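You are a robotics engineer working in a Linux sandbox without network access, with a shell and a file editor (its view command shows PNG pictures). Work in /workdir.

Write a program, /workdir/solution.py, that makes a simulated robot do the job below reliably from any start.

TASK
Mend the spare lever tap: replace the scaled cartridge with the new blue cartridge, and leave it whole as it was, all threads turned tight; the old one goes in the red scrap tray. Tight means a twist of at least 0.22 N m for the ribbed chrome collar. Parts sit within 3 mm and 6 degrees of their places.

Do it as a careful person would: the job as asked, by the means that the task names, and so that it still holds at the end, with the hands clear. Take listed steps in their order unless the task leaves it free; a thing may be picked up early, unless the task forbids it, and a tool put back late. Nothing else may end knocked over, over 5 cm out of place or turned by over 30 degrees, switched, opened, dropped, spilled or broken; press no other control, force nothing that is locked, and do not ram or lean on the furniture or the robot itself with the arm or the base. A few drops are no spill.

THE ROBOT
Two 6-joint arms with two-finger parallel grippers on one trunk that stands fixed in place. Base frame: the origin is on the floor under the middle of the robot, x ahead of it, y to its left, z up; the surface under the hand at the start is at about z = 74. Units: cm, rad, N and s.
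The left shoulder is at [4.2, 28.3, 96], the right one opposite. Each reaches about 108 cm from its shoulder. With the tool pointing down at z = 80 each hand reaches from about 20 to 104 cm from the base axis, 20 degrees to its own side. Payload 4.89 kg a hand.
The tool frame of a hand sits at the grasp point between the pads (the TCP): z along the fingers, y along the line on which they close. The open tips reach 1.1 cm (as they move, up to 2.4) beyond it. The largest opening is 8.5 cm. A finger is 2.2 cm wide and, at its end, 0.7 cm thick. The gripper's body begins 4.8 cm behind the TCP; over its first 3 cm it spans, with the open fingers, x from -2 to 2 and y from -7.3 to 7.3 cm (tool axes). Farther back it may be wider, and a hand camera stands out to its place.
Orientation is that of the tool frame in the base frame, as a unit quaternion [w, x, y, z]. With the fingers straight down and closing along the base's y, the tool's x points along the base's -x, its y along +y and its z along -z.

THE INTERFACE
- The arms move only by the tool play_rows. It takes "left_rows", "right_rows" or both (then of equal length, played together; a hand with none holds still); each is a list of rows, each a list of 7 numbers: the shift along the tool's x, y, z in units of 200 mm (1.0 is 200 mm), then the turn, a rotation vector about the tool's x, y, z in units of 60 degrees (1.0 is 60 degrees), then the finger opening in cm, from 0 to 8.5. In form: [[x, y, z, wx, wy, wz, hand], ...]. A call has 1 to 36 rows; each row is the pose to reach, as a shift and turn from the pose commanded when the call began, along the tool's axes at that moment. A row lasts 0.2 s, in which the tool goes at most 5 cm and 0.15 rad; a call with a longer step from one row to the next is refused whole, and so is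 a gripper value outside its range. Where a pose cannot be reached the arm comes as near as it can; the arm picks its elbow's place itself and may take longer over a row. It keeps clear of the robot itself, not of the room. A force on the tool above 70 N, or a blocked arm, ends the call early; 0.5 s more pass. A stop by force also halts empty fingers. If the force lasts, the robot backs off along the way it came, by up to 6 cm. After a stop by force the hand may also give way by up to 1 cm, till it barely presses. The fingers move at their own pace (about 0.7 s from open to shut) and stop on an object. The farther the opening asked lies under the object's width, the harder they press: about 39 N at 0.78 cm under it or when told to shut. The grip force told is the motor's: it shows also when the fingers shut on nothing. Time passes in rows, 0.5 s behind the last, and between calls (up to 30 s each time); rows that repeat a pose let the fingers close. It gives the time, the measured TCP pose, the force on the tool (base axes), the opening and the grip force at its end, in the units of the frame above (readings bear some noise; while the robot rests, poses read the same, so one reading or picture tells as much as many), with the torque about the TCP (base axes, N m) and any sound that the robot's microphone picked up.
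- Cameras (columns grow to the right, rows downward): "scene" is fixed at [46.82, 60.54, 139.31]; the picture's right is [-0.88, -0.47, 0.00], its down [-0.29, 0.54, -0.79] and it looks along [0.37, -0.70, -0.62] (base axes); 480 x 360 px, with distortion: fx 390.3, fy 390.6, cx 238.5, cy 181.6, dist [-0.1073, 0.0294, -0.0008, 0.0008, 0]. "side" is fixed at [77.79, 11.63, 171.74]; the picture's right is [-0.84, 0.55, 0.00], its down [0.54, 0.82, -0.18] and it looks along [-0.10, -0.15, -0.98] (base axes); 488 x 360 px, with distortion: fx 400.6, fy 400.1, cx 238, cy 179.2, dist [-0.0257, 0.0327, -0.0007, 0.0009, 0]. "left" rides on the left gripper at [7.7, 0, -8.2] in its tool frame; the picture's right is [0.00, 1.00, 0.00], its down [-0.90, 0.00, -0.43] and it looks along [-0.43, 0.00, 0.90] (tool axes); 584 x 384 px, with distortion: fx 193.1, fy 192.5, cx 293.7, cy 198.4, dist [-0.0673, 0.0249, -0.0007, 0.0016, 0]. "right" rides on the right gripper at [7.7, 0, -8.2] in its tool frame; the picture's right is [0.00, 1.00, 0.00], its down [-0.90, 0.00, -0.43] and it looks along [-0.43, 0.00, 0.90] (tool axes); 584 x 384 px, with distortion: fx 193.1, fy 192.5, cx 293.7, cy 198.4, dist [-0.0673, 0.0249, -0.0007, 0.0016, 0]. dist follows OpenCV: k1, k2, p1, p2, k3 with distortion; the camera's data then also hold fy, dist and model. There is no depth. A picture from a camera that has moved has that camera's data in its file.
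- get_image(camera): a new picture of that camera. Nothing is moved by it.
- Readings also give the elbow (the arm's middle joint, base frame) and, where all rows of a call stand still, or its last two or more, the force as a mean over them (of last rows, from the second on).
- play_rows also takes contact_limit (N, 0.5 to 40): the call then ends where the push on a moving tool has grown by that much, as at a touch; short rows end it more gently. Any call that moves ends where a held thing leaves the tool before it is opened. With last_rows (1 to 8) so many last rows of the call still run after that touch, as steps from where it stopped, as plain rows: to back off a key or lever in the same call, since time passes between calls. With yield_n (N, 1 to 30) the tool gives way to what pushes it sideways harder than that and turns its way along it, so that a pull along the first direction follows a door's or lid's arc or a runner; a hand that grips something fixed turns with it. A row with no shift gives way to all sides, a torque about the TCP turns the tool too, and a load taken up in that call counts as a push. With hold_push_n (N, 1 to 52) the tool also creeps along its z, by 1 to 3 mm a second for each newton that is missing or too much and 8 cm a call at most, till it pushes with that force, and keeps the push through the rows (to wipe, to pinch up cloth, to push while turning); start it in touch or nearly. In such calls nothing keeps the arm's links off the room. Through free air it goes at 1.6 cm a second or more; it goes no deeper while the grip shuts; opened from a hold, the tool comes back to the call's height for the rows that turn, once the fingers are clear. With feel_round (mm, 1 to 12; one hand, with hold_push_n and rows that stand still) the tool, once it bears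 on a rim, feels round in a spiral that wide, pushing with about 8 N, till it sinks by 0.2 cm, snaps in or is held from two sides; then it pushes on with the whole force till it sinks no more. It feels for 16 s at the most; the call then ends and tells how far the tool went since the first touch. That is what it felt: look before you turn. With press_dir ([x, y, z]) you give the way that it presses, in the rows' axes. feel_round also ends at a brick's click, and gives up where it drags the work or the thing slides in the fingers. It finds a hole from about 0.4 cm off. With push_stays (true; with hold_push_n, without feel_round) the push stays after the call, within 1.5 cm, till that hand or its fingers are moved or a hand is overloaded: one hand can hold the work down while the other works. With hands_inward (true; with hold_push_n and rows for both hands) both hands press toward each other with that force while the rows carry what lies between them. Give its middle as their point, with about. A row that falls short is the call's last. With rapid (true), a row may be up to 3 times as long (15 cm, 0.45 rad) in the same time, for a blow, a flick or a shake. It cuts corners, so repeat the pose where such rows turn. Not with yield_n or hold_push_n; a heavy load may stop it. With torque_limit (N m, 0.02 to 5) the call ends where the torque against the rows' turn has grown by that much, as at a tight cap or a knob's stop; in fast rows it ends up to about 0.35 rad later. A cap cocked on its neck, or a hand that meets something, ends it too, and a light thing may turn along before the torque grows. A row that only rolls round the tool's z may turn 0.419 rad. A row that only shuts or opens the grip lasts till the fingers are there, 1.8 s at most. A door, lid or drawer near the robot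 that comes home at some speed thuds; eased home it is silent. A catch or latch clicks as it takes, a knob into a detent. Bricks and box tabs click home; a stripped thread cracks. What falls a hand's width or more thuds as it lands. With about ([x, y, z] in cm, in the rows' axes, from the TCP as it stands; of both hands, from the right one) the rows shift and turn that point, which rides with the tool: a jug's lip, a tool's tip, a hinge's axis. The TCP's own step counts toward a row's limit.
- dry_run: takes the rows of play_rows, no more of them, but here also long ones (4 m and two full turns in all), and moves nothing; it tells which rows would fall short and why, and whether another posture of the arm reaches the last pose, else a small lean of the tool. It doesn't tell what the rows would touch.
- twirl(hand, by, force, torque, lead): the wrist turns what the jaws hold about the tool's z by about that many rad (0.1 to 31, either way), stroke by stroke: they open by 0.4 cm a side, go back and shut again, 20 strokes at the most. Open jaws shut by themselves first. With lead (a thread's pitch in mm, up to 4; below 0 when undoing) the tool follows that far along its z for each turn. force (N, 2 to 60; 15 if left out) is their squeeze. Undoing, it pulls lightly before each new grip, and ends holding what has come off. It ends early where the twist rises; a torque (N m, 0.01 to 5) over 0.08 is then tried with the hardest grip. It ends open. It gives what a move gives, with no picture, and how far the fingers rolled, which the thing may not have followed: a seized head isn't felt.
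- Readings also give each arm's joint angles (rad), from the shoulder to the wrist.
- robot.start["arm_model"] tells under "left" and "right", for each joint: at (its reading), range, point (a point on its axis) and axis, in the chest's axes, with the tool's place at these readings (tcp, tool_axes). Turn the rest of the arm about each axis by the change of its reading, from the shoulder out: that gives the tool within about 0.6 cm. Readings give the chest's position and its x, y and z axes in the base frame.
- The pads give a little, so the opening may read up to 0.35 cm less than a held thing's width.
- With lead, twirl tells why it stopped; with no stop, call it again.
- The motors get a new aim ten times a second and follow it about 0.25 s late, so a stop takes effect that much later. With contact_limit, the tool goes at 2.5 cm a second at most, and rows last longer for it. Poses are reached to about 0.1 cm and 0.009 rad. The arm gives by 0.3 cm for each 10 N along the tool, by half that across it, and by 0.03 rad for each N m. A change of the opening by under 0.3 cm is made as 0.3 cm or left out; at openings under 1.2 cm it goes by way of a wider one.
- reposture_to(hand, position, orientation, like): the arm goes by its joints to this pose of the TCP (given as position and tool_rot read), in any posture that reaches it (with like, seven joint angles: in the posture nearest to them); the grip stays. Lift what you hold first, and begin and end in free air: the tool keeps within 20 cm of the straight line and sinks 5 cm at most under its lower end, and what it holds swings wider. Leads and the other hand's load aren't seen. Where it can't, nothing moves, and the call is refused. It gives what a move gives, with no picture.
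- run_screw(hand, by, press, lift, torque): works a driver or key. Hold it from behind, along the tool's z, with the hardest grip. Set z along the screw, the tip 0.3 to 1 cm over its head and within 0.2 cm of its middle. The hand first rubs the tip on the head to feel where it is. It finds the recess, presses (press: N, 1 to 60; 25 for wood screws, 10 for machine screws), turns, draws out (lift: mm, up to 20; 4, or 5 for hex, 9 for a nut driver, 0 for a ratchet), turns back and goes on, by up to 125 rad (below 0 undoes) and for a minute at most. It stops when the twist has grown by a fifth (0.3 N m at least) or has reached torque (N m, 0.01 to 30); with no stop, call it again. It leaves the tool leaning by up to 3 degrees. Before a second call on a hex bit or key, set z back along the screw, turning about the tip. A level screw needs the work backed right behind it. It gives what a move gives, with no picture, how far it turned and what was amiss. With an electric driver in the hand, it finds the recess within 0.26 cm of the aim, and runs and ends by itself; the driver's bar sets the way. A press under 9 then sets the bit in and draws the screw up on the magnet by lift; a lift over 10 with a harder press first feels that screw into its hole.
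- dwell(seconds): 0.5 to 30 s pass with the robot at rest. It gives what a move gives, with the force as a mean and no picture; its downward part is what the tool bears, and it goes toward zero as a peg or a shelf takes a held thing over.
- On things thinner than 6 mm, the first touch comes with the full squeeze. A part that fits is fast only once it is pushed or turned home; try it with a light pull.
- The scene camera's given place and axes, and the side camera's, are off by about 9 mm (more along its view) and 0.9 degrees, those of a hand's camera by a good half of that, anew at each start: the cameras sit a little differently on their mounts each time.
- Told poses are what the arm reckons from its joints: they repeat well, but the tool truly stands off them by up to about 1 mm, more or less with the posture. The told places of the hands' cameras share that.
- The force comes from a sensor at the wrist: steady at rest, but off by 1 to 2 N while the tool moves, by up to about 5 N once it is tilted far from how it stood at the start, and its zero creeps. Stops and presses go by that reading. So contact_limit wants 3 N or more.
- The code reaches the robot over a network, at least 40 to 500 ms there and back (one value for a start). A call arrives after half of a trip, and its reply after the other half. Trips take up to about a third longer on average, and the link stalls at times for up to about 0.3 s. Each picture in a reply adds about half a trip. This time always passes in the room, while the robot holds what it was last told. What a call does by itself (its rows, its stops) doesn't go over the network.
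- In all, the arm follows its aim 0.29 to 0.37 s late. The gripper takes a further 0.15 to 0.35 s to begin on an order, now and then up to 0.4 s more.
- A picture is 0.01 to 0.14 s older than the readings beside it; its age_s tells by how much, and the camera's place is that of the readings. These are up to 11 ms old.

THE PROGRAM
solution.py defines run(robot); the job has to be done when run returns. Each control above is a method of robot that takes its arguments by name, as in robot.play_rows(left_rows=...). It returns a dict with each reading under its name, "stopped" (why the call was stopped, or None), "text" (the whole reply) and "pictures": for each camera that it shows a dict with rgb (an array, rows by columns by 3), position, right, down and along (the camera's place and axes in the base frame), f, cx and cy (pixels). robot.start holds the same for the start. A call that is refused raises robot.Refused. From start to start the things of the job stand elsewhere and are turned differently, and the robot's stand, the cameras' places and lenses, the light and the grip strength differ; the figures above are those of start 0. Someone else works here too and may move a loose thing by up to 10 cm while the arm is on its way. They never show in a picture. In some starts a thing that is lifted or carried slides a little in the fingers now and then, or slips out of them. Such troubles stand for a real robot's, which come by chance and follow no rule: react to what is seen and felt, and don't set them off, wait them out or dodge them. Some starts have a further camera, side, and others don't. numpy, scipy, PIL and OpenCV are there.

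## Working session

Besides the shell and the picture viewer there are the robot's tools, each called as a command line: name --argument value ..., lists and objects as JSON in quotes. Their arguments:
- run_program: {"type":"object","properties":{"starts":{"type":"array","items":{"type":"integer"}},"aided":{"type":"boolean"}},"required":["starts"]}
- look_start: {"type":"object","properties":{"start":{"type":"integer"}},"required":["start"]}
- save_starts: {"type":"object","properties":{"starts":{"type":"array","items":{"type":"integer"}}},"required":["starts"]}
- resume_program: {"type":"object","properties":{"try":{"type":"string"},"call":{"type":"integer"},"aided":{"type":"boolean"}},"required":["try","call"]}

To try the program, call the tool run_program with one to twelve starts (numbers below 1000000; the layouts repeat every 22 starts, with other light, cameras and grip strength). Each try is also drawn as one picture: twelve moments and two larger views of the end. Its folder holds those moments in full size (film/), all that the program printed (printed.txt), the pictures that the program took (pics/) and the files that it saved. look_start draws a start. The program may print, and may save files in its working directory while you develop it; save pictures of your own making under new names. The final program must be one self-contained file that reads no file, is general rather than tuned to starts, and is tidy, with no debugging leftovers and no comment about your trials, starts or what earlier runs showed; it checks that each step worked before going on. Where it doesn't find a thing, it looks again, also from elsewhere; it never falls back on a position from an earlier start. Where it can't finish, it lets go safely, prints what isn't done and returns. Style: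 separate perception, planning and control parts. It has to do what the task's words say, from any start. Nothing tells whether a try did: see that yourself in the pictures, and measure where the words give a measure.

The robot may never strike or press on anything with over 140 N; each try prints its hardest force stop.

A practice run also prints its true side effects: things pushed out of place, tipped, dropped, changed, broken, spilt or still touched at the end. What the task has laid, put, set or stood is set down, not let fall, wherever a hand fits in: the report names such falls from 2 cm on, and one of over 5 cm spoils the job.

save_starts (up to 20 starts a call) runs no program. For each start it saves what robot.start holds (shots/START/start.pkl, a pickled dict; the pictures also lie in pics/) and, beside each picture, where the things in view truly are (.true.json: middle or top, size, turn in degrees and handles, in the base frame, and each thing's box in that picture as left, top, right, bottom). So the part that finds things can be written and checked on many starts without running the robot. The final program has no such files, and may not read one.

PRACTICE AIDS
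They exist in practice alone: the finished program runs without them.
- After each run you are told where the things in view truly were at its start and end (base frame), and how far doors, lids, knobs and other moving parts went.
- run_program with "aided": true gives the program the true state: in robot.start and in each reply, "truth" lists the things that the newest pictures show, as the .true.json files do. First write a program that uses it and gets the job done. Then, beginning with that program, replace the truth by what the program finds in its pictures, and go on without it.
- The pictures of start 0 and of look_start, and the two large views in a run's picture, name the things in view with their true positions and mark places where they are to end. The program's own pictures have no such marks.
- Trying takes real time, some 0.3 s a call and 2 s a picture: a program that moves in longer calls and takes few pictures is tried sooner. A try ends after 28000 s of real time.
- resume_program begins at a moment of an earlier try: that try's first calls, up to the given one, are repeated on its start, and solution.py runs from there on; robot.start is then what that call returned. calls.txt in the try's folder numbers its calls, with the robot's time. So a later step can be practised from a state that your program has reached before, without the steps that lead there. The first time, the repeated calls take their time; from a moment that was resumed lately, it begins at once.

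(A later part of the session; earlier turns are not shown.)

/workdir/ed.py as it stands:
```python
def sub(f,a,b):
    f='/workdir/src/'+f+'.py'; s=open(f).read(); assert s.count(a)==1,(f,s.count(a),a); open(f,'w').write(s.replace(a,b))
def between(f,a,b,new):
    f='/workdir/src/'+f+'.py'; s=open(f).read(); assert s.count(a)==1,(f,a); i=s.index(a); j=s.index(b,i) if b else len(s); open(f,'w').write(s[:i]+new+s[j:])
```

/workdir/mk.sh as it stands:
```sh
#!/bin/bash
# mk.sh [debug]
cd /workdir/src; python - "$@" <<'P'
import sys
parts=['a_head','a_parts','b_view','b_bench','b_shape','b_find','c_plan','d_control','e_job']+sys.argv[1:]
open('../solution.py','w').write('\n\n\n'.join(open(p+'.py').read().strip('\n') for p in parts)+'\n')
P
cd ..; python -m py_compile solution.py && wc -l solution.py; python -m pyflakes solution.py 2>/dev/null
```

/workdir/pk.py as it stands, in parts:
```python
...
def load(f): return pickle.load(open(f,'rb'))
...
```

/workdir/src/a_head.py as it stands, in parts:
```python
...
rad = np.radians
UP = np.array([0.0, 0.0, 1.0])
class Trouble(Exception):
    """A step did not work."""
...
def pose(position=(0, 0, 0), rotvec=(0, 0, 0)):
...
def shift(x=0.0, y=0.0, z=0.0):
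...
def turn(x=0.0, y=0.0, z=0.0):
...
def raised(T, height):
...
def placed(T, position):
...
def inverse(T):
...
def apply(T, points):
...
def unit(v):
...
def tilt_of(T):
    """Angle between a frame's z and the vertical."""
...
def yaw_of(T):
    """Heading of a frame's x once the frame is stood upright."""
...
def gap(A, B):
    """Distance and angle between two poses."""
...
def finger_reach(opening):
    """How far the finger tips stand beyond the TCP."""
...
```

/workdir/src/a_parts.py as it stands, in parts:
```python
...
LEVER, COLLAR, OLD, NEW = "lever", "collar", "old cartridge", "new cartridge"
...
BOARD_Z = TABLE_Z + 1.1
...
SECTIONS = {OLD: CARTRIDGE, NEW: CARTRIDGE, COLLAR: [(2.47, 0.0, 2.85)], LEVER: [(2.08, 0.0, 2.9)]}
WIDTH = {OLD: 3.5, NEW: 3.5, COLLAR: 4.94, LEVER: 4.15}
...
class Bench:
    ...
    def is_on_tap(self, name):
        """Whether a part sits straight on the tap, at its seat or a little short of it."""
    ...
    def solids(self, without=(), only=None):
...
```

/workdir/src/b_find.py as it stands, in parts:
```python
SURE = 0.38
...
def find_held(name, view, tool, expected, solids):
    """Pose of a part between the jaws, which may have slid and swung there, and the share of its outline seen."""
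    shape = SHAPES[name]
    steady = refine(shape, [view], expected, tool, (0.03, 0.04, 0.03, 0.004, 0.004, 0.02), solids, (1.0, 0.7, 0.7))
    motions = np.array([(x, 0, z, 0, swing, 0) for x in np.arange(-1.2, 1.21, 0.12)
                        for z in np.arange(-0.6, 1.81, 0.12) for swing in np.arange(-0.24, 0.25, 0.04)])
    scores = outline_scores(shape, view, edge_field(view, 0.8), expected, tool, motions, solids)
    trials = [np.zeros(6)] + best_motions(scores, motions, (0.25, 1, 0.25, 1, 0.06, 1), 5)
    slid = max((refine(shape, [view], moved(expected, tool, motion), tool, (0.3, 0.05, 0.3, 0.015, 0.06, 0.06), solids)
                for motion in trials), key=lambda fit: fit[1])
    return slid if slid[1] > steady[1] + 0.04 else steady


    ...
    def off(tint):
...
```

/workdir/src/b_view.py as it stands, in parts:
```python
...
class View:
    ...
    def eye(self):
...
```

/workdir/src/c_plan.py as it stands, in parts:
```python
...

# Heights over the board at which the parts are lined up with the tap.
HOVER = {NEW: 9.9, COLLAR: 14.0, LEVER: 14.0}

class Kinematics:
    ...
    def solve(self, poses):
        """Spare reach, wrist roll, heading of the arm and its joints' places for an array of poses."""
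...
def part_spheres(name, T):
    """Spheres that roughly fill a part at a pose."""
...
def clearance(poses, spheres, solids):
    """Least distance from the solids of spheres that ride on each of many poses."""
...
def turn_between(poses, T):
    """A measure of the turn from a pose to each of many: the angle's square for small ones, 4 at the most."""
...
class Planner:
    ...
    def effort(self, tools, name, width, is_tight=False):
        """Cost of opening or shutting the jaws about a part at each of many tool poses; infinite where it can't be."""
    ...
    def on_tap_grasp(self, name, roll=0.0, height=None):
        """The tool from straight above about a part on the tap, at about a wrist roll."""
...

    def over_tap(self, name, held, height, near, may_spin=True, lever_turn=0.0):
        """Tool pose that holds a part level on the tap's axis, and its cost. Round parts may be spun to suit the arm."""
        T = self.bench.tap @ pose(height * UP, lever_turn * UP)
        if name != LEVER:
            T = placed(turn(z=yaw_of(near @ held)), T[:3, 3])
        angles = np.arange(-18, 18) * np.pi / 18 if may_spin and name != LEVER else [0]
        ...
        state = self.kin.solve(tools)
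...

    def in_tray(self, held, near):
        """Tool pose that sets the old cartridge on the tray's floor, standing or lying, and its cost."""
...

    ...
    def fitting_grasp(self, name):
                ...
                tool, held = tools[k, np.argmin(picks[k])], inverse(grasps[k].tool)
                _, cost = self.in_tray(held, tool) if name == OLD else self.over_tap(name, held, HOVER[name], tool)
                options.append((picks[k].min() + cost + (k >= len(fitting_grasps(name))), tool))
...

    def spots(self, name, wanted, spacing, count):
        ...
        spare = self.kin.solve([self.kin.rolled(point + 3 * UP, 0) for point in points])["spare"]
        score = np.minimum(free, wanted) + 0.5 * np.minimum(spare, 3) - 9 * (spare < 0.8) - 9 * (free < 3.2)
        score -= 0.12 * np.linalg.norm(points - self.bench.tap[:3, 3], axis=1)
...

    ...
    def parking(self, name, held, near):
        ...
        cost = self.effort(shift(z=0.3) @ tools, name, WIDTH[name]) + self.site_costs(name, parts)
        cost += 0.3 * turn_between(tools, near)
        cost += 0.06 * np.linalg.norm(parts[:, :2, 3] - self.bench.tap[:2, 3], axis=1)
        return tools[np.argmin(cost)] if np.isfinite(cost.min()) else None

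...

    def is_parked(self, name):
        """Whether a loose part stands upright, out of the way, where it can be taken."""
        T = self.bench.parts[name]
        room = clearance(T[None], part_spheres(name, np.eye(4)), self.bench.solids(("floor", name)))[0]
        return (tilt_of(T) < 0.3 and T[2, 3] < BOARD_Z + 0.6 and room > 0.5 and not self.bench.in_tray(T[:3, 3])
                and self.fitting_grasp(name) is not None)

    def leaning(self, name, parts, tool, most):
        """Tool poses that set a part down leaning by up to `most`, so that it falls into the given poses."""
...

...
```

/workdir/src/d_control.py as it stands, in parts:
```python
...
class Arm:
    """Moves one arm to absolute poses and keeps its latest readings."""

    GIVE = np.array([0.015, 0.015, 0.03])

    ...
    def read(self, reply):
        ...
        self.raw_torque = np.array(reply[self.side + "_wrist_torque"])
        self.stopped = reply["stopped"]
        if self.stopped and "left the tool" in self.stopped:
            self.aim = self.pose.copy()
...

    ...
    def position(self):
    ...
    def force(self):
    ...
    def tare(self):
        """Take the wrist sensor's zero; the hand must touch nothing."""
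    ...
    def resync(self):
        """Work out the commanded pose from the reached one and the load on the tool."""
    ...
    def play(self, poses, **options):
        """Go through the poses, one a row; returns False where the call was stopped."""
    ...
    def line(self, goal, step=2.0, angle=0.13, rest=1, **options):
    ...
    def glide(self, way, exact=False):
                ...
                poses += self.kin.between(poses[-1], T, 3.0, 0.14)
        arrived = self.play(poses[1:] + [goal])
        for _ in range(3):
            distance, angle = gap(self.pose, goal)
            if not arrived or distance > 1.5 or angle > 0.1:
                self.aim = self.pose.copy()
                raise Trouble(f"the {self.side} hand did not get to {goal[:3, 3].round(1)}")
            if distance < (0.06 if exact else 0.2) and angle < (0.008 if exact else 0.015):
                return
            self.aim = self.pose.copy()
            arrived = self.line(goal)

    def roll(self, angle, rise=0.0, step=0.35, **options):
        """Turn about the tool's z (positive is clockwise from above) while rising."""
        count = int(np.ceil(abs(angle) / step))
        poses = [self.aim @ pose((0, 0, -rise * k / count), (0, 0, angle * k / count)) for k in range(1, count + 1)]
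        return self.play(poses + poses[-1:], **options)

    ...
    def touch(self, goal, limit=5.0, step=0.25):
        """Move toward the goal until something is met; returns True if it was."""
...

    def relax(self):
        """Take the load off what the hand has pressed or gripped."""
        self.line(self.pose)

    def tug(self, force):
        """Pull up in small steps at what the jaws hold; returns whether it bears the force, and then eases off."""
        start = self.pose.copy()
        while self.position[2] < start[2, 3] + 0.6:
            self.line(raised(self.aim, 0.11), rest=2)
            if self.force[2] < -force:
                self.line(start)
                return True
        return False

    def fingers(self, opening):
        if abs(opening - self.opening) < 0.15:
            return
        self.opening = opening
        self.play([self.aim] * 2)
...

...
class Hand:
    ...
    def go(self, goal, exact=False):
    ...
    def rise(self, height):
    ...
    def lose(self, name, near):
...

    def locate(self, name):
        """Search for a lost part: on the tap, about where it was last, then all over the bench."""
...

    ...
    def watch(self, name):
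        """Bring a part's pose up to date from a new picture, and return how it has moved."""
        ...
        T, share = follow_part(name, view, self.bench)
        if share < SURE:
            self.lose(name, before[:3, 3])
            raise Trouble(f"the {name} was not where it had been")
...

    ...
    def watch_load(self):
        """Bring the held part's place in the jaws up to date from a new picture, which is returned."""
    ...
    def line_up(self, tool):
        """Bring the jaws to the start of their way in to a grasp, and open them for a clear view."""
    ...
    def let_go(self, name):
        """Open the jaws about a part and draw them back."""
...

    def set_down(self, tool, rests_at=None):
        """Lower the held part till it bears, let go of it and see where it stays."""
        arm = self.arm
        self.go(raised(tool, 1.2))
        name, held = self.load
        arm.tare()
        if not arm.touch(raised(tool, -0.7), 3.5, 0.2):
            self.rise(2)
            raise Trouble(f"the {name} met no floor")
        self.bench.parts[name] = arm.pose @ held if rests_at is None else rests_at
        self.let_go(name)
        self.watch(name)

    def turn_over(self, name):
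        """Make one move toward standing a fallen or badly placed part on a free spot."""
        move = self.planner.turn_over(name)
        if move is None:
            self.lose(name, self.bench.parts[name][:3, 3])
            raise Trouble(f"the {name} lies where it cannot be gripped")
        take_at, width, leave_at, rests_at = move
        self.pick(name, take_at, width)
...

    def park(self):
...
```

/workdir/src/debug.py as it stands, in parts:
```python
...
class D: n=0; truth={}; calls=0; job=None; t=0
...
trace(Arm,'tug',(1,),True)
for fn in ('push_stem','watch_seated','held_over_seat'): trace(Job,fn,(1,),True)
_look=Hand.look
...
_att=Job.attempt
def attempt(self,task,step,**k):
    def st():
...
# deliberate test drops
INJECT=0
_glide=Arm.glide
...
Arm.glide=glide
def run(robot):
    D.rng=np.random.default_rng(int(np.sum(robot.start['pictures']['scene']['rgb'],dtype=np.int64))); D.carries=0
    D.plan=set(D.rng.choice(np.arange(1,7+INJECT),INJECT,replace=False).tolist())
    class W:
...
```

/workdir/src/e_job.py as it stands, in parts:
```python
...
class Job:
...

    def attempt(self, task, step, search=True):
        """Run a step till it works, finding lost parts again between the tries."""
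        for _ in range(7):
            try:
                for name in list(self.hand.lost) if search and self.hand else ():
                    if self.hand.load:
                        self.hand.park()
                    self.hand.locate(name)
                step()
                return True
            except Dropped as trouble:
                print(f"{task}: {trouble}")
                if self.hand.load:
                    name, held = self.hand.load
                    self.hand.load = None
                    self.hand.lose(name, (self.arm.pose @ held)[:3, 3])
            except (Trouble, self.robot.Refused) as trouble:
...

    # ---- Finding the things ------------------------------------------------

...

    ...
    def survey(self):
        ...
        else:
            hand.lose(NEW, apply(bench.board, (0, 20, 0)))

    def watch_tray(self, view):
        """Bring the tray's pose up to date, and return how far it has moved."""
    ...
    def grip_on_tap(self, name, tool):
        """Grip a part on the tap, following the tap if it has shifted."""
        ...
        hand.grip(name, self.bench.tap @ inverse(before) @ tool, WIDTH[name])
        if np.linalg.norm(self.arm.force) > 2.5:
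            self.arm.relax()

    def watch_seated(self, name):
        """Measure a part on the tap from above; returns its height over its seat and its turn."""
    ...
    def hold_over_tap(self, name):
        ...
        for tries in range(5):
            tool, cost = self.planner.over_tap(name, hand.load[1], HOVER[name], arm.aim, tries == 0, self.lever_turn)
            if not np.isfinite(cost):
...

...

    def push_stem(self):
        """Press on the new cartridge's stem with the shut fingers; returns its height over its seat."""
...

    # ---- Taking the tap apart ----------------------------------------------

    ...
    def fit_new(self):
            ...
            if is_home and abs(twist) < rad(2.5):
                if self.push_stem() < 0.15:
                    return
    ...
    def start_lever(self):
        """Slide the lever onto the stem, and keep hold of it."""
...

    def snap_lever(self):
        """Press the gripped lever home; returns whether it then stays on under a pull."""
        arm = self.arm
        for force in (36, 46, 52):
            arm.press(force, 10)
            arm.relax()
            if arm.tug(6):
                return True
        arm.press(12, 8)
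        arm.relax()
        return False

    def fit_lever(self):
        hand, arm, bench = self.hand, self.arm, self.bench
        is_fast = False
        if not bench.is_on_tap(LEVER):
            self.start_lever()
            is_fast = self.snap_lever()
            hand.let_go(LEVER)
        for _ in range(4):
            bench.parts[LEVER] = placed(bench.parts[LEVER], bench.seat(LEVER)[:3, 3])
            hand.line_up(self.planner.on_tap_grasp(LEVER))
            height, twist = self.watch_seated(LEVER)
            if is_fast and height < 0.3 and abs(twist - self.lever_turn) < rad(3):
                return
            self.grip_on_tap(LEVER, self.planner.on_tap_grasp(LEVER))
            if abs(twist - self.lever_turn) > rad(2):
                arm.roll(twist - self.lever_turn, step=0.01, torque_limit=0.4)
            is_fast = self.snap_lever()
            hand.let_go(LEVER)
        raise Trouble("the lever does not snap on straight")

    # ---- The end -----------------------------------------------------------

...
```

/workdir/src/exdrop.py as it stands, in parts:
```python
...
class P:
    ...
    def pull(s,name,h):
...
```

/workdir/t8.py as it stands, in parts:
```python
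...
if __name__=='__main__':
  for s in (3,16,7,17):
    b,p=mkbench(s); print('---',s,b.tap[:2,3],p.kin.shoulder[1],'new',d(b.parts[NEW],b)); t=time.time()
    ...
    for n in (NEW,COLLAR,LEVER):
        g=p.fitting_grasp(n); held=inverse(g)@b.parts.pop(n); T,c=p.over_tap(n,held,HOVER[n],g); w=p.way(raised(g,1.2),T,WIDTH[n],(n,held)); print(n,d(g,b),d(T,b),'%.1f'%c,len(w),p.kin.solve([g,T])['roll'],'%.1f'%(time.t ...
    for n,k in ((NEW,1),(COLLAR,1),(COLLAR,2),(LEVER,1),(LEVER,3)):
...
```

View /workdir/v/a.png

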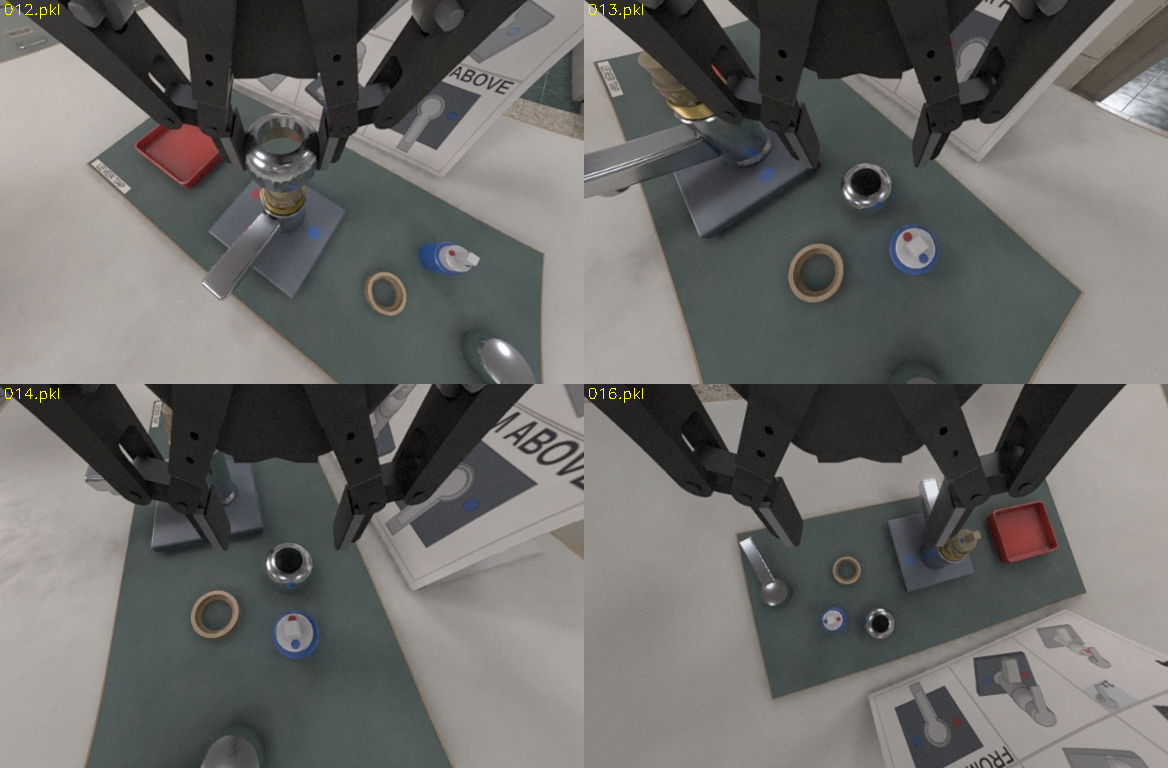

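```bash
cd /workdir && python - <<'E'
from ed import *
sub('d_control','GIVE = np.array([0.015, 0.015, 0.03])','GIVE = np.array([0.028, 0.028, 0.056])')
sub('d_control','''        self.stopped = reply["stopped"]
''','''        self.stopped = reply["stopped"]
''')
between('d_control','        arrived = self.play(poses[1:] + [goal])','    def roll','''        arrived = self.play(poses[1:] + [goal])
        for _ in range(3):
            distance, angle = gap(self.pose, goal)
            if np.linalg.norm(self.force) > 12:
                self.resync()
                self.line(shift(*2 * unit(self.force)) @ self.pose)
                raise Trouble(f"the {self.side} hand met something on its way to {goal[:3, 3].round(1)}")
            if not arrived or distance > 1.5 or angle > 0.1:
                self.aim = self.pose.copy()
                raise Trouble(f"the {self.side} hand did not get to {goal[:3, 3].round(1)}")
            if distance < (0.06 if exact else 0.2) and angle < (0.008 if exact else 0.015):
                return
            self.aim = self.pose.copy()
            arrived = self.line(goal)

''')
between('d_control','    def relax(self):','    def fingers','''    def relax(self):
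        """Take the load off what the hand has pressed or gripped."""
        for _ in range(3):
            if np.linalg.norm(self.force) > 3:
                self.resync()
                self.line(self.pose, rest=2)

    def tug(self, force):
        """Pull up in small steps at what the jaws hold; returns whether it bears the force, and then eases off."""
        start, before = self.position, self.aim
        while self.position[2] < start[2] + 0.5:
            self.line(raised(self.aim, 0.18), rest=2)
            if self.force[2] < -force:
                self.line(before)
                return True
        return False

''')
sub('d_control','''        if share < SURE:
            self.lose(name, before[:3, 3])''','''        if share < SURE + 0.06:
            self.lose(name, before[:3, 3])''')
between('d_control','    def set_down','    def turn_over','''    def set_down(self, tool, rests_at=None):
        """Lower the held part till it bears, let go of it and see where it stays."""
        arm, (name, held) = self.arm, self.load
        planned = tool @ held
        self.go(raised(tool, 1.5))
        self.watch_load()
        arm.tare()
        if not arm.touch(raised(tool, -1.0), 3.5, 0.2):
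            self.rise(2)
            raise Trouble(f"the {name} met no floor")
        T = arm.pose @ self.load[1]
        if T[2, 3] > planned[2, 3] + 0.8:
            self.rise(2)
            self.planner.failed.append(tool)
            raise Trouble(f"the {name} met something above the floor")
        self.bench.parts[name] = raised(T, planned[2, 3] - T[2, 3]) if rests_at is None else rests_at
        self.let_go(name)
        self.watch(name)

''')
sub('b_find','for z in np.arange(-0.6, 1.81, 0.12)','for z in np.arange(-0.6, 2.2, 0.12)')
# ---- planner
between('c_plan','    def over_tap','    def in_tray','''    def over_tap(self, name, held, near, may_spin=True, lever_turn=0.0):
        """Tool pose that holds a part level over the tap's axis, and its cost.

        Round parts may be spun to suit the arm.
        """
        T = self.bench.tap @ pose(HOVER[name] * UP, lever_turn * UP)
        if name != LEVER:
            T = placed(turn(z=yaw_of(near @ held)), T[:3, 3])
        angles = np.arange(-18, 18) * np.pi / 18 if may_spin and name != LEVER else [0]
        tools = np.array([T @ turn(z=angle) for angle in angles]) @ inverse(held)
        state = self.kin.solve(tools)
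        cost = self.effort(shift(z=LET_GO[name] - HOVER[name]) @ tools, name, WIDTH[name])
        cost += np.where(state["spare"] > self.SPARE, 0.2 * turn_between(tools, near) + 0.4 * state["roll"] ** 2, np.inf)
        return tools[np.argmin(cost)], cost.min()

''')
sub('c_plan','self.over_tap(name, held, HOVER[name], tool)','self.over_tap(name, held, tool)')
sub('c_plan','''# Heights over the board at which the parts are lined up with the tap.
HOVER = {NEW: 9.9, COLLAR: 14.0, LEVER: 14.0}''','''# Heights over the board at which the parts are lined up with the tap, and at which they are let go on it.
HOVER = {NEW: 9.9, COLLAR: 14.0, LEVER: 14.0}
LET_GO = {NEW: 8.5, COLLAR: 8.1, LEVER: 11.1}''')
sub('c_plan','score = np.minimum(free, wanted) + 0.5 * np.minimum(spare, 3) - 9 * (spare < 0.8) - 9 * (free < 3.2)','score = np.minimum(free, wanted) + 0.25 * np.minimum(spare, 10) - 9 * (spare < 0.8) - 9 * (free < 3.2)')
sub('c_plan','''        cost += 0.3 * turn_between(tools, near)
''','''        cost += 0.2 * turn_between(tools, near) - 0.1 * np.minimum(self.kin.solve(tools)["spare"], 10)
''')
between('c_plan','    def is_parked','    def leaning','''    def is_parked(self, name):
        """Whether a loose part stands upright and free."""
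        T = self.bench.parts[name]
        room = clearance(T[None], part_spheres(name, np.eye(4)), self.bench.solids(("floor", name)))[0]
        return tilt_of(T) < 0.3 and T[2, 3] < BOARD_Z + 0.6 and room > 0.5 and not self.bench.in_tray(T[:3, 3])

''')
# ---- job
sub('e_job','self.planner.over_tap(name, hand.load[1], HOVER[name], arm.aim, tries == 0, self.lever_turn)','self.planner.over_tap(name, hand.load[1], arm.aim, tries == 0, self.lever_turn)')
sub('e_job','''        if np.linalg.norm(self.arm.force) > 2.5:
            self.arm.relax()
''','''        self.arm.relax()
''')
between('e_job','    def attempt','    # ---- Finding','''    def attempt(self, task, step, search=True):
        """Run a step till it works, taking stock between the tries."""
        for tries in range(8):
            try:
                if tries and self.hand:
                    self.hand.take_stock(search)
                step()
                return True
            except Dropped as trouble:
                print(f"{task}: {trouble}")
                self.hand.note_drop()
            except (Trouble, self.robot.Refused) as trouble:
                print(f"{task}: {trouble}")
        return False

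''')
sub('e_job','''            hand.lose(NEW, apply(bench.board, (0, 20, 0)))
''','''            hand.lose(NEW, apply(bench.board, (0, 20, 0)))
            hand.locate(NEW)
''')
sub('d_control','''    def locate(self, name):''','''    def note_drop(self):
        if self.load:
            (name, held), self.load = self.load, None
            self.lose(name, (self.arm.pose @ held)[:3, 3])

    def take_stock(self, may_search):
        """After a mishap: see how the held part sits in the jaws, and find the lost ones again."""
        if self.load:
            self.watch_load()
        for name in list(self.lost) if may_search else ():
            if self.load:
                self.park()
            self.locate(name)

    def locate(self, name):''')
between('e_job','    def push_stem','    # ---- Taking the tap apart','''    def push_top(self, name, tool, opening, force):
        """Press on the top of a part on the tap with the finger tips; returns the top's height over the part's seat."""
        hand, arm, seat = self.hand, self.arm, self.bench.seat(name)
        top = SECTIONS[name][-1][2]
        tool = placed(tool, apply(seat, (0, 0, top + finger_reach(opening))))
        hand.go(raised(tool, 2.0), exact=True)
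        arm.fingers(opening)
        arm.tare()
        touched = arm.touch(raised(tool, -1.0), 4)
        if touched:
            arm.press(force, 10)
        height = arm.position[2] - tool[2, 3]
        arm.relax()
        hand.rise(2.0 - height)
        if not touched:
            hand.lose(name, seat[:3, 3])
            raise Trouble(f"the {name} is not on the tap")
        return height

''')
sub('e_job','self.push_stem()','self.push_top(NEW, arm.aim, 0, 35)')
between('e_job','    def snap_lever','    # ---- The end','''    def snap_lever(self):
        """Press the gripped lever home and let go of it; returns whether it stayed on under a pull."""
        arm = self.arm
        arm.press(36, 10)
        arm.relax()
        is_fast = arm.tug(6)
        if not is_fast:
            arm.press(10, 8)
            arm.relax()
        self.hand.let_go(LEVER)
        self.bench.parts[LEVER] = placed(self.bench.parts[LEVER], self.bench.seat(LEVER)[:3, 3])
        return is_fast

    def fit_lever(self):
        hand, arm = self.hand, self.arm
        is_fast = False
        if not self.bench.is_on_tap(LEVER):
            self.start_lever()
            is_fast = self.snap_lever()
        for _ in range(4):
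            hand.line_up(self.planner.on_tap_grasp(LEVER))
            height, twist = self.watch_seated(LEVER)
            if is_fast and height < 0.3 and abs(twist - self.lever_turn) < rad(3):
                return
            if not is_fast:
                self.push_top(LEVER, arm.aim, 2.0, 50)
            self.grip_on_tap(LEVER, self.planner.on_tap_grasp(LEVER))
            if abs(twist - self.lever_turn) > rad(2):
                arm.roll(twist - self.lever_turn, step=0.01, torque_limit=0.4)
            is_fast = self.snap_lever()
        raise Trouble("the lever does not snap on straight")

''')
s=open('src/debug.py').read()
s=s.replace("'push_stem'","'push_top'").replace("INJECT=0","INJECT=1")
s=s.replace("def run(robot):","""_press=Arm.press
def press(self,force,*a,**k):
    if INJECT and force==36 and D.weak: force=12
    return _press(self,force,*a,**k)
Arm.press=press
def run(robot):""").replace("D.carries=0\n","D.carries=0; D.weak=D.rng.random()<0.6\n")
open('src/debug.py','w').write(s)
E
./mk.sh debug; sed -i 's/p.over_tap(n,held,HOVER\[n\],g)/p.over_tap(n,held,g)/; s/for s in (3,16,7,17)/for s in (4,7,1)/' t8.py; OMP_NUM_THREADS=1 python t8.py 2>&1 | cut -c1-170
```

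```text
2465 solution.py
--- 4 [86.5 -4. ] -41.99 new [-5.1 12.7  0.1] t173
lever park [-0.5 26.   2.5] t0 yaw 0 26 [np.float64(16.7), np.float64(15.2), np.float64(12.2), np.float64(9.2), np.float64(7.2), np.float64(5.7), np.float64(4.2), np.floa
   parked True
collar park [ 7.5 20.   2.4] t0 yaw 60 22 [np.float64(16.6), np.float64(16.1), np.float64(14.1), np.float64(11.1), np.float64(8.1), np.float64(5.6), np.float64(5.1), np.f
   parked True
old [ 0.   0.  11.3] t20 [  0.  -19.    5.4] t20 1.5089951550591294 17 1.6
new cartridge [-5.1 13.2  3.8] t9 [ 0.   0.  13.7] t5 0.8 14 [0.11  0.118] 2.0
collar [ 7.5 20.   2.4] t0 [ 0.  -0.  16.4] t0 1.2 21 [-1.313 -0.388] 2.2
lever [-0.5 26.   2.5] t0 [ 0.   0.  16.5] t0 1.3 26 [-0.017  0.29 ] 2.6
new cartridge 1 take [ 9.3 -9.   3.1] t23 3.5 leave [ 6.9 26.   2.7] t61 lean 180 tilt 0 69 9.2s
collar 1 take [ 9.3 -9.5  3.3] t47 4.94 leave [ 6.6 25.4  2.7] t32 lean 165 tilt 0 61 9.4s
collar 2 take [  8.8 -11.3   2.6] t45 4.94 leave [ 6.5 26.7  3.5] t38 lean 105 tilt 90 53 8.0s
collar 2 take [ 6.5 25.2  3.5] t34 4.94 leave [ 6.7 25.4  2.7] t39 lean 180 tilt 0 25 8.9s
lever 1 take [  7.5 -10.4   3.8] t7 4.15 leave [ 6.5 26.1  2.7] t56 lean 34 tilt 0 77 12.7s
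lever 3 take [  8.8 -11.5   3.4] t45 4.15 leave [-0.5 26.2  3.2] t39 lean 7 tilt 90 40 10.6s
lever 3 take [ 4.5 25.3  3.1] t7 0.6 leave [ 3.7 25.8  4.1] t56 lean 34 tilt 0 21 10.3s
--- 7 [86.5 -9. ] -41.99 new [-5.8 18.7  0.1] t173
lever park [ 4.5 23.   2.5] t0 yaw 45 21 [np.float64(16.7), np.float64(15.2), np.float64(12.2), np.float64(9.2), np.float64(6.2), np.float64(5.2), np.float64(4.2)] 0.5
   parked True
collar park [-3.5 27.   2.4] t0 yaw 15 27 [np.float64(16.6), np.float64(16.6), np.float64(14.1), np.float64(11.6), np.float64(10.1), np.float64(9.6), np.float64(10.1), np
   parked True
old [ 0.   0.  11.3] t15 [ -0.  -19.    5.4] t15 1.2634573937537246 17 1.4
new cartridge [-5.8 19.2  3.8] t7 [ 0.  -0.  13.6] t0 0.9 20 [-1.079 -0.289] 1.7
collar [-3.5 27.   2.4] t0 [ 0.  -0.  16.4] t0 1.0 28 [0.19  0.164] 1.9
lever [ 4.5 23.   2.5] t0 [ 0.   0.  16.5] t0 1.1 21 [-0.83   0.234] 2.0
new cartridge 1 take [ 9.3 -9.   3.1] t23 3.5 leave [ 6.9 26.   2.7] t61 lean 180 tilt 0 69 8.5s
collar 1 take [ 9.3 -9.5  3.3] t47 4.94 leave [ 6.6 25.4  2.7] t32 lean 165 tilt 0 61 8.3s
collar 2 take [  8.8 -11.3   2.6] t45 4.94 leave [ 6.5 26.7  3.5] t38 lean 105 tilt 90 53 7.1s
collar 2 take [ 6.5 25.2  3.5] t34 4.94 leave [ 6.7 25.4  2.7] t39 lean 180 tilt 0 25 8.6s
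lever 1 take [  7.5 -10.4   3.8] t7 4.15 leave [ 6.5 26.1  2.7] t56 lean 34 tilt 0 77 12.4s
lever 3 take [  8.8 -11.5   3.4] t45 4.15 leave [-0.5 26.2  3.2] t39 lean 7 tilt 90 40 11.1s
lever 3 take [ 4.5 25.3  3.1] t7 0.6 leave [ 3.7 25.8  4.1] t56 lean 34 tilt 0 21 10.4s
--- 1 [76.5 -9. ] -42.0 new [-5.6 19.2  0.1] t173
lever park [-11.5  11.    2.5] t0 yaw 0 19 [np.float64(16.7), np.float64(15.7), np.float64(12.7), np.float64(11.2), np.float64(8.2), np.float64(5.2), np.float64(3.7)] 0.5
   parked True
collar park [ 7.5 22.   2.4] t0 yaw 15 24 [np.float64(16.6), np.float64(16.1), np.float64(13.6), np.float64(11.1), np.float64(8.1), np.float64(5.6), np.float64(5.1), np.f
   parked True
old [ 0.  0. 11.] t0 [  0.  -19.    5.2] t0 1.0279150376328257 17 1.7
new cartridge [-5.6 19.7  3.8] t9 [ 0.   0.  13.7] t5 0.8 18 [-0.053  0.087] 2.1
collar [ 7.5 22.   2.4] t0 [ 0.   0.  16.4] t0 0.9 23 [-0.824 -0.172] 2.3
lever [-11.5  11.    2.5] t0 [ 0.   0.  16.5] t0 0.9 19 [0.104 0.265] 2.4
new cartridge 1 take [ 9.3 -9.   3.1] t23 3.5 leave [ 6.9 26.   2.7] t61 lean 180 tilt 0 69 9.6s
collar 1 take [ 9.3 -9.5  3.3] t47 4.94 leave [-2.6 25.4  2.7] t32 lean 20 tilt 0 53 9.0s
collar 2 take [  8.8 -11.3   2.6] t45 4.94 leave [ 5.9 26.5  3.5] t38 lean 105 tilt 90 53 8.4s
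collar 2 take [ 6.4 25.2  3.5] t34 4.94 leave [-2.7 25.4  2.7] t39 lean 17 tilt 0 19 9.7s
lever 1 take [  6.6 -10.6   3.5] t16 2.8 leave [-3.2 23.7  3.5] t16 lean 0 tilt 90 42 12.0s
lever 1 take [-7.2 26.1  3.1] t4 0.6 leave [-6.4 26.6  3.7] t56 lean 34 tilt 0 20 9.4s
lever 3 take [  8.8 -11.5   3.4] t45 4.15 leave [-2.5 25.2  3.2] t39 lean 7 tilt 90 41 9.0s
lever 3 take [ 2.4 26.3  3.1] t7 0.6 leave [ 1.7 24.8  4.1] t56 lean 34 tilt 0 26 9.9s
```

```bash
cd /workdir && python - <<'E'
from ed import *
between('d_control','''        if T[2, 3] > planned[2, 3] + 0.8:''','''        self.bench.parts[name] = raised(T, planned''','')
E
sed -n '/def set_down/,/def turn_over/p' src/d_control.py; grep -n "^INJECT" src/debug.py; ./mk.sh debug
```

```text
    def set_down(self, tool, rests_at=None):
        """Lower the held part till it bears, let go of it and see where it stays."""
        arm, (name, held) = self.arm, self.load
        planned = tool @ held
        self.go(raised(tool, 1.5))
        self.watch_load()
        arm.tare()
        if not arm.touch(raised(tool, -1.0), 3.5, 0.2):
            self.rise(2)
            raise Trouble(f"the {name} met no floor")
        T = arm.pose @ self.load[1]
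        self.bench.parts[name] = raised(T, planned[2, 3] - T[2, 3]) if rests_at is None else rests_at
        self.let_go(name)
        self.watch(name)

    def turn_over(self, name):
51:INJECT=1
2461 solution.py
```

run_program --starts '[4,6,9,13,14,15,16,17,18,19,20,21]' --aided true

```text
start 4: the program ran to its end; ended at 643 s after 320 calls; force stops 0; side effects: none; picture: runs/022_start4/film.png
truly, at the start (base frame, cm): new blue cartridge middle [91.6, -16.7, 78.3], turned -39.0 degrees; ribbed chrome collar middle [86.5, -4.0, 84.1], turned -90.0 degrees; chrome tap lever middle [83.1, -4.0, 87.7], turned -90.0 degrees; scrap tray top [86.5, 15.0, 75.5], turned -90.0 degrees; spare lever tap middle [83.5, -4.0, 79.3], turned -90.0 degrees
truly, at the end (base frame, cm): new blue cartridge middle [86.5, -4.0, 84.4], turned -90.0 degrees; ribbed chrome collar middle [86.5, -4.0, 84.1], turned -104.0 degrees; chrome tap lever middle [83.2, -4.0, 87.7], turned -91.0 degrees; scaled cartridge middle [86.3, 15.1, 78.7], turned -78.0 degrees; scrap tray top [86.5, 15.0, 75.5], turned -90.0 degrees
fit the lever: test drop
fit the lever: the part slipped out of the jaws
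fit the lever: the part slipped out of the jaws
Done: the new cartridge is fitted, the tap is whole and the old cartridge is in the tray.
calls 320 time 643.0 cpu 43

start 6: the program ran to its end; ended at 713 s after 353 calls; force stops 0; side effects: none; picture: runs/022_start6/film.png
truly, at the start (base frame, cm): new blue cartridge middle [95.1, -12.5, 78.3], turned -127.0 degrees; ribbed chrome collar middle [86.5, -4.0, 84.1], turned -90.0 degrees; chrome tap lever middle [83.1, -4.0, 87.7], turned -90.0 degrees; scrap tray top [86.5, 15.0, 75.5], turned -90.0 degrees
truly, at the end (base frame, cm): new blue cartridge middle [86.5, -4.0, 84.4], turned -91.0 degrees; ribbed chrome collar middle [86.5, -4.0, 84.1], turned -77.0 degrees; chrome tap lever middle [83.2, -4.0, 87.7], turned -90.0 degrees; scaled cartridge middle [87.0, 15.2, 78.7], turned 80.0 degrees; scrap tray top [86.5, 15.1, 75.5], turned -90.0 degrees
put the old cartridge in the scrap tray: test drop
screw the collar on tight: the part slipped out of the jaws
Done: the new cartridge is fitted, the tap is whole and the old cartridge is in the tray.
calls 353 time 713.0 cpu 51

start 9: the program ran to its end; ended at 531 s after 124 calls; force stops 0; side effects: none; picture: runs/022_start9/film.png
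truly, at the start (base frame, cm): new blue cartridge middle [96.3, -7.9, 78.3], turned 30.0 degrees; ribbed chrome collar middle [86.5, -4.0, 84.1], turned -90.0 degrees; chrome tap lever middle [83.1, -4.0, 87.7], turned -90.0 degrees; scrap tray top [86.5, 15.0, 75.5], turned -90.0 degrees; spare lever tap middle [83.5, -4.0, 79.3], turned -90.0 degrees
truly, at the end (base frame, cm): new blue cartridge middle [96.3, -7.9, 78.3], turned 30.0 degrees; ribbed chrome collar middle [86.5, -4.0, 84.1], turned -90.0 degrees; chrome tap lever middle [86.4, -20.2, 77.7], turned 119.0 degrees; scaled cartridge middle [86.5, -4.0, 84.4], turned -90.0 degrees; scrap tray top [86.5, 15.0, 75.5], turned -90.0 degrees
take the lever off: test drop
take the lever off: the lever lies where it cannot be gripped
take the lever off: the lever lies where it cannot be gripped
take the lever off: the lever lies where it cannot be gripped
take the lever off: the lever lies where it cannot be gripped
take the lever off: the lever lies where it cannot be gripped
take the lever off: the lever lies where it cannot be gripped
take the lever off: the lever lies where it cannot be gripped
Not done: take the lever off; unscrew the collar; put the old cartridge in the scrap tray; fit the new cartridge; screw the collar on tight; fit the lever; check the result
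calls 124 time 531.0 cpu 221

start 13: the program ran to its end; ended at 676 s after 336 calls; force stops 0; side effects: none; picture: runs/022_start13/film.png
truly, at the start (base frame, cm): new blue cartridge middle [96.2, -8.5, 78.3], turned 143.0 degrees; ribbed chrome collar middle [86.5, -4.0, 84.1], turned -90.0 degrees; chrome tap lever middle [83.1, -4.0, 87.7], turned -90.0 degrees; scrap tray top [86.5, 15.0, 75.5], turned -90.0 degrees; spare lever tap middle [83.5, -4.0, 79.3], turned -90.0 degrees
truly, at the end (base frame, cm): new blue cartridge middle [86.5, -4.0, 84.4], turned -90.0 degrees; ribbed chrome collar middle [86.5, -4.0, 84.1], turned -103.0 degrees; chrome tap lever middle [83.2, -4.0, 87.7], turned -90.0 degrees; scaled cartridge middle [86.3, 15.1, 78.7], turned -79.0 degrees; scrap tray top [86.5, 15.0, 75.5], turned -90.0 degrees
fit the lever: test drop
fit the lever: the part slipped out of the jaws
fit the lever: the part slipped out of the jaws
fit the lever: the lever did not come up
Done: the new cartridge is fitted, the tap is whole and the old cartridge is in the tray.
calls 336 time 676.4 cpu 48

start 14: the program ran to its end; ended at 730 s after 324 calls; force stops 0; side effects: none; picture: runs/022_start14/film.png
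truly, at the start (base frame, cm): new blue cartridge middle [84.1, -28.3, 78.3], turned 10.0 degrees; ribbed chrome collar middle [81.5, -9.0, 84.1], turned -90.0 degrees; chrome tap lever middle [78.1, -9.0, 87.7], turned -90.0 degrees; scrap tray top [81.5, 10.0, 75.5], turned -90.0 degrees; red scrap tray middle [81.5, 10.0, 76.2], turned -90.0 degrees
truly, at the end (base frame, cm): new blue cartridge middle [84.1, -28.3, 78.3], turned 10.0 degrees; ribbed chrome collar middle [91.1, -22.0, 76.5], turned -99.0 degrees; chrome tap lever middle [73.2, -27.8, 76.6], turned -165.0 degrees; scaled cartridge middle [89.2, -35.2, 76.9], turned -136.0 degrees; scrap tray top [81.5, 10.1, 75.5], turned -90.0 degrees
put the old cartridge in the scrap tray: test drop
put the old cartridge in the scrap tray: the old cartridge was not where it had been
put the old cartridge in the scrap tray: the old cartridge was not where it had been
put the old cartridge in the scrap tray: the old cartridge is held in a way that does not reach the tray
put the old cartridge in the scrap tray: the old cartridge is held in a way that does not reach the tray
put the old cartridge in the scrap tray: the old cartridge is held in a way that does not reach the tray
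put the old cartridge in the scrap tray: the old cartridge is held in a way that does not reach the tray
put the old cartridge in the scrap tray: the old cartridge is held in a way that does not reach the tray
Not done: put the old cartridge in the scrap tray; fit the new cartridge; screw the collar on tight; fit the lever; check the result
calls 324 time 729.5 cpu 75

start 15: the program ran to its end; ended at 628 s after 312 calls; force stops 0; side effects: none; picture: runs/022_start15/film.png
truly, at the start (base frame, cm): new blue cartridge middle [92.1, -20.5, 78.3], turned 148.0 degrees; ribbed chrome collar middle [86.5, -9.0, 84.1], turned -90.0 degrees; chrome tap lever middle [83.1, -9.0, 87.7], turned -90.0 degrees; scrap tray top [86.5, 10.0, 75.5], turned -90.0 degrees; red scrap tray middle [86.5, 10.0, 76.2], turned -90.0 degrees
truly, at the end (base frame, cm): new blue cartridge middle [86.5, -9.0, 84.4], turned -91.0 degrees; ribbed chrome collar middle [86.5, -9.0, 84.1], turned -54.0 degrees; chrome tap lever middle [83.2, -9.0, 87.7], turned -90.0 degrees; scaled cartridge middle [86.4, 10.7, 78.7], turned -81.0 degrees; scrap tray top [86.5, 10.0, 75.5], turned -90.0 degrees
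fit the new cartridge: test drop
Done: the new cartridge is fitted, the tap is whole and the old cartridge is in the tray.
calls 312 time 628.1 cpu 42

start 16: the program ran to its end; ended at 775 s after 328 calls; force stops 0; side effects: none; picture: runs/022_start16/film.png
truly, at the start (base frame, cm): new blue cartridge middle [64.8, 13.2, 78.3], turned 157.0 degrees; ribbed chrome collar middle [73.5, 4.0, 84.1], turned 90.0 degrees; chrome tap lever middle [76.8, 4.0, 87.7], turned 90.0 degrees; scrap tray top [73.5, -15.0, 75.5], turned 90.0 degrees; lever tap leaflet middle [43.8, 7.2, 87.3], turned 92.0 degrees; red scrap tray middle [73.5, -15.0, 76.2], turned 90.0 degrees; spare lever tap middle [76.5, 4.0, 79.3], turned 90.0 degrees
truly, at the end (base frame, cm): new blue cartridge middle [73.6, 4.0, 84.4], turned 89.0 degrees; ribbed chrome collar middle [73.6, 4.0, 84.1], turned 6.0 degrees; chrome tap lever middle [76.9, 4.0, 87.7], turned 90.0 degrees; scaled cartridge middle [74.2, -15.8, 78.7], turned 89.0 degrees; scrap tray top [73.5, -15.0, 75.5], turned 90.0 degrees
fit the lever: the part slipped out of the jaws
fit the lever: test drop
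Done: the new cartridge is fitted, the tap is whole and the old cartridge is in the tray.
calls 328 time 774.6 cpu 65

start 17: the program ran to its end; ended at 478 s after 254 calls; force stops 0; side effects: none; picture: runs/022_start17/film.png
truly, at the start (base frame, cm): new blue cartridge middle [83.1, -35.0, 78.3], turned -31.0 degrees; ribbed chrome collar middle [76.5, -14.0, 84.1], turned -90.0 degrees; chrome tap lever middle [73.1, -14.0, 87.7], turned -90.0 degrees; scrap tray top [76.5, 5.0, 75.5], turned -90.0 degrees; spare lever tap middle [73.5, -14.0, 79.3], turned -90.0 degrees; red scrap tray middle [76.5, 5.0, 76.2], turned -90.0 degrees; lever tap work board middle [78.5, -14.0, 75.1], turned -90.0 degrees
truly, at the end (base frame, cm): new blue cartridge middle [83.1, -35.0, 78.3], turned -31.0 degrees; ribbed chrome collar middle [69.0, -36.1, 76.5], turned -50.0 degrees; chrome tap lever middle [86.0, -22.7, 76.6], turned 180.0 degrees; scaled cartridge middle [88.4, -10.6, 76.8], turned 137.0 degrees; scrap tray top [76.5, 5.2, 75.5], turned -91.0 degrees
put the old cartridge in the scrap tray: test drop
put the old cartridge in the scrap tray: the old cartridge is held in a way that does not reach the tray
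put the old cartridge in the scrap tray: the old cartridge is held in a way that does not reach the tray
put the old cartridge in the scrap tray: the old cartridge is held in a way that does not reach the tray
put the old cartridge in the scrap tray: the old cartridge is held in a way that does not reach the tray
put the old cartridge in the scrap tray: the old cartridge is held in a way that does not reach the tray
put the old cartridge in the scrap tray: the old cartridge is held in a way that does not reach the tray
put the old cartridge in the scrap tray: the old cartridge is held in a way that does not reach the tray
Not done: put the old cartridge in the scrap tray; fit the new cartridge; screw the collar on tight; fit the lever; check the result
calls 254 time 478.2 cpu 53

start 18: the program ran to its end; ended at 674 s after 357 calls; force stops 0; side effects: none; picture: runs/022_start18/film.png
truly, at the start (base frame, cm): new blue cartridge middle [79.6, -23.7, 78.3], turned -113.0 degrees; ribbed chrome collar middle [76.5, -9.0, 84.1], turned -90.0 degrees; chrome tap lever middle [73.1, -9.0, 87.7], turned -90.0 degrees; scrap tray top [76.5, 10.0, 75.5], turned -90.0 degrees; red scrap tray middle [76.5, 10.0, 76.2], turned -90.0 degrees; spare lever tap middle [73.5, -9.0, 79.3], turned -90.0 degrees
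truly, at the end (base frame, cm): new blue cartridge middle [76.6, -9.0, 84.4], turned -89.0 degrees; ribbed chrome collar middle [76.6, -9.0, 84.1], turned -112.0 degrees; chrome tap lever middle [73.2, -9.0, 87.7], turned -90.0 degrees; scaled cartridge middle [76.1, 10.5, 78.7], turned -80.0 degrees; scrap tray top [76.5, 10.0, 75.5], turned -90.0 degrees
fit the new cartridge: test drop
fit the lever: the part slipped out of the jaws
fit the lever: the part slipped out of the jaws
fit the lever: the part slipped out of the jaws
fit the lever: the part slipped out of the jaws
Done: the new cartridge is fitted, the tap is whole and the old cartridge is in the tray.
calls 357 time 673.9 cpu 40

start 19: the program ran to its end; ended at 766 s after 389 calls; force stops 0; side effects: none; picture: runs/022_start19/film.png
truly, at the start (base frame, cm): new blue cartridge middle [78.3, -5.1, 78.3], turned 42.0 degrees; ribbed chrome collar middle [76.5, 6.0, 84.1], turned -90.0 degrees; chrome tap lever middle [73.2, 6.0, 87.7], turned -90.0 degrees; scrap tray top [76.5, 25.0, 75.5], turned -90.0 degrees; spare lever tap middle [73.5, 6.0, 79.3], turned -90.0 degrees; lever tap work board middle [78.5, 6.0, 75.1], turned -90.0 degrees
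truly, at the end (base frame, cm): new blue cartridge middle [76.5, 6.0, 84.4], turned -92.0 degrees; ribbed chrome collar middle [76.5, 6.0, 84.1], turned -99.0 degrees; chrome tap lever middle [73.1, 6.0, 87.7], turned -91.0 degrees; scaled cartridge middle [76.1, 25.6, 78.7], turned -102.0 degrees; scrap tray top [76.5, 25.0, 75.5], turned -90.0 degrees
take the lever off: the part slipped out of the jaws
fit the new cartridge: the part slipped out of the jaws
fit the new cartridge: test drop
Done: the new cartridge is fitted, the tap is whole and the old cartridge is in the tray.
calls 389 time 766.1 cpu 68

start 20: the program ran to its end; ended at 733 s after 360 calls; force stops 0; side effects: none; picture: runs/022_start20/film.png
truly, at the start (base frame, cm): new blue cartridge middle [83.5, -20.8, 78.3], turned 43.0 degrees; ribbed chrome collar middle [81.5, -9.0, 84.1], turned -90.0 degrees; chrome tap lever middle [78.1, -9.0, 87.7], turned -90.0 degrees; scrap tray top [81.5, 10.0, 75.5], turned -90.0 degrees; spare lever tap middle [78.5, -9.0, 79.3], turned -90.0 degrees
truly, at the end (base frame, cm): new blue cartridge middle [81.6, -9.0, 84.4], turned -91.0 degrees; ribbed chrome collar middle [81.6, -9.0, 84.1], turned -132.0 degrees; chrome tap lever middle [78.2, -8.9, 87.7], turned -91.0 degrees; scaled cartridge middle [81.3, 10.6, 78.7], turned -80.0 degrees; scrap tray top [81.5, 10.0, 75.5], turned -90.0 degrees
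take the lever off: test drop
take the lever off: the lever was not where it had been
fit the lever: the part slipped out of the jaws
fit the lever: the part slipped out of the jaws
fit the lever: the part slipped out of the jaws
fit the lever: the part slipped out of the jaws
fit the lever: the part slipped out of the jaws
fit the lever: the part slipped out of the jaws
fit the lever: the part slipped out of the jaws
Done: the new cartridge is fitted, the tap is whole and the old cartridge is in the tray.
calls 360 time 732.9 cpu 67

start 21: the program ran to its end; ended at 697 s after 276 calls; force stops 0; side effects: none; picture: runs/022_start21/film.png
truly, at the start (base frame, cm): new blue cartridge middle [84.0, -15.9, 78.3], turned 21.0 degrees; ribbed chrome collar middle [76.5, 1.0, 84.1], turned -90.0 degrees; chrome tap lever middle [73.2, 1.0, 87.7], turned -90.0 degrees; scrap tray top [76.5, 20.0, 75.5], turned -90.0 degrees; red scrap tray middle [76.5, 20.0, 76.2], turned -90.0 degrees; spare lever tap middle [73.5, 1.0, 79.3], turned -90.0 degrees; lever tap work board middle [78.5, 1.0, 75.1], turned -90.0 degrees
truly, at the end (base frame, cm): new blue cartridge middle [84.0, -15.9, 78.3], turned 21.0 degrees; ribbed chrome collar middle [81.0, -23.9, 76.5], turned -77.0 degrees; chrome tap lever middle [69.6, -24.5, 76.6], turned -45.0 degrees; scaled cartridge middle [89.1, -5.3, 76.9], turned 51.0 degrees; scrap tray top [76.5, 20.0, 75.5], turned -90.0 degrees
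put the old cartridge in the scrap tray: test drop
put the old cartridge in the scrap tray: the fingers met something on their way in
put the old cartridge in the scrap tray: the fingers met something on their way in
put the old cartridge in the scrap tray: the fingers met something on their way in
put the old cartridge in the scrap tray: the fingers met something on their way in
put the old cartridge in the scrap tray: the old cartridge is held in a way that does not reach the tray
put the old cartridge in the scrap tray: the old cartridge was not where it had been
put the old cartridge in the scrap tray: the old cartridge is held in a way that does not reach the tray
Not done: put the old cartridge in the scrap tray; fit the new cartridge; screw the collar on tight; fit the lever; check the result
calls 276 time 696.6 cpu 83
```

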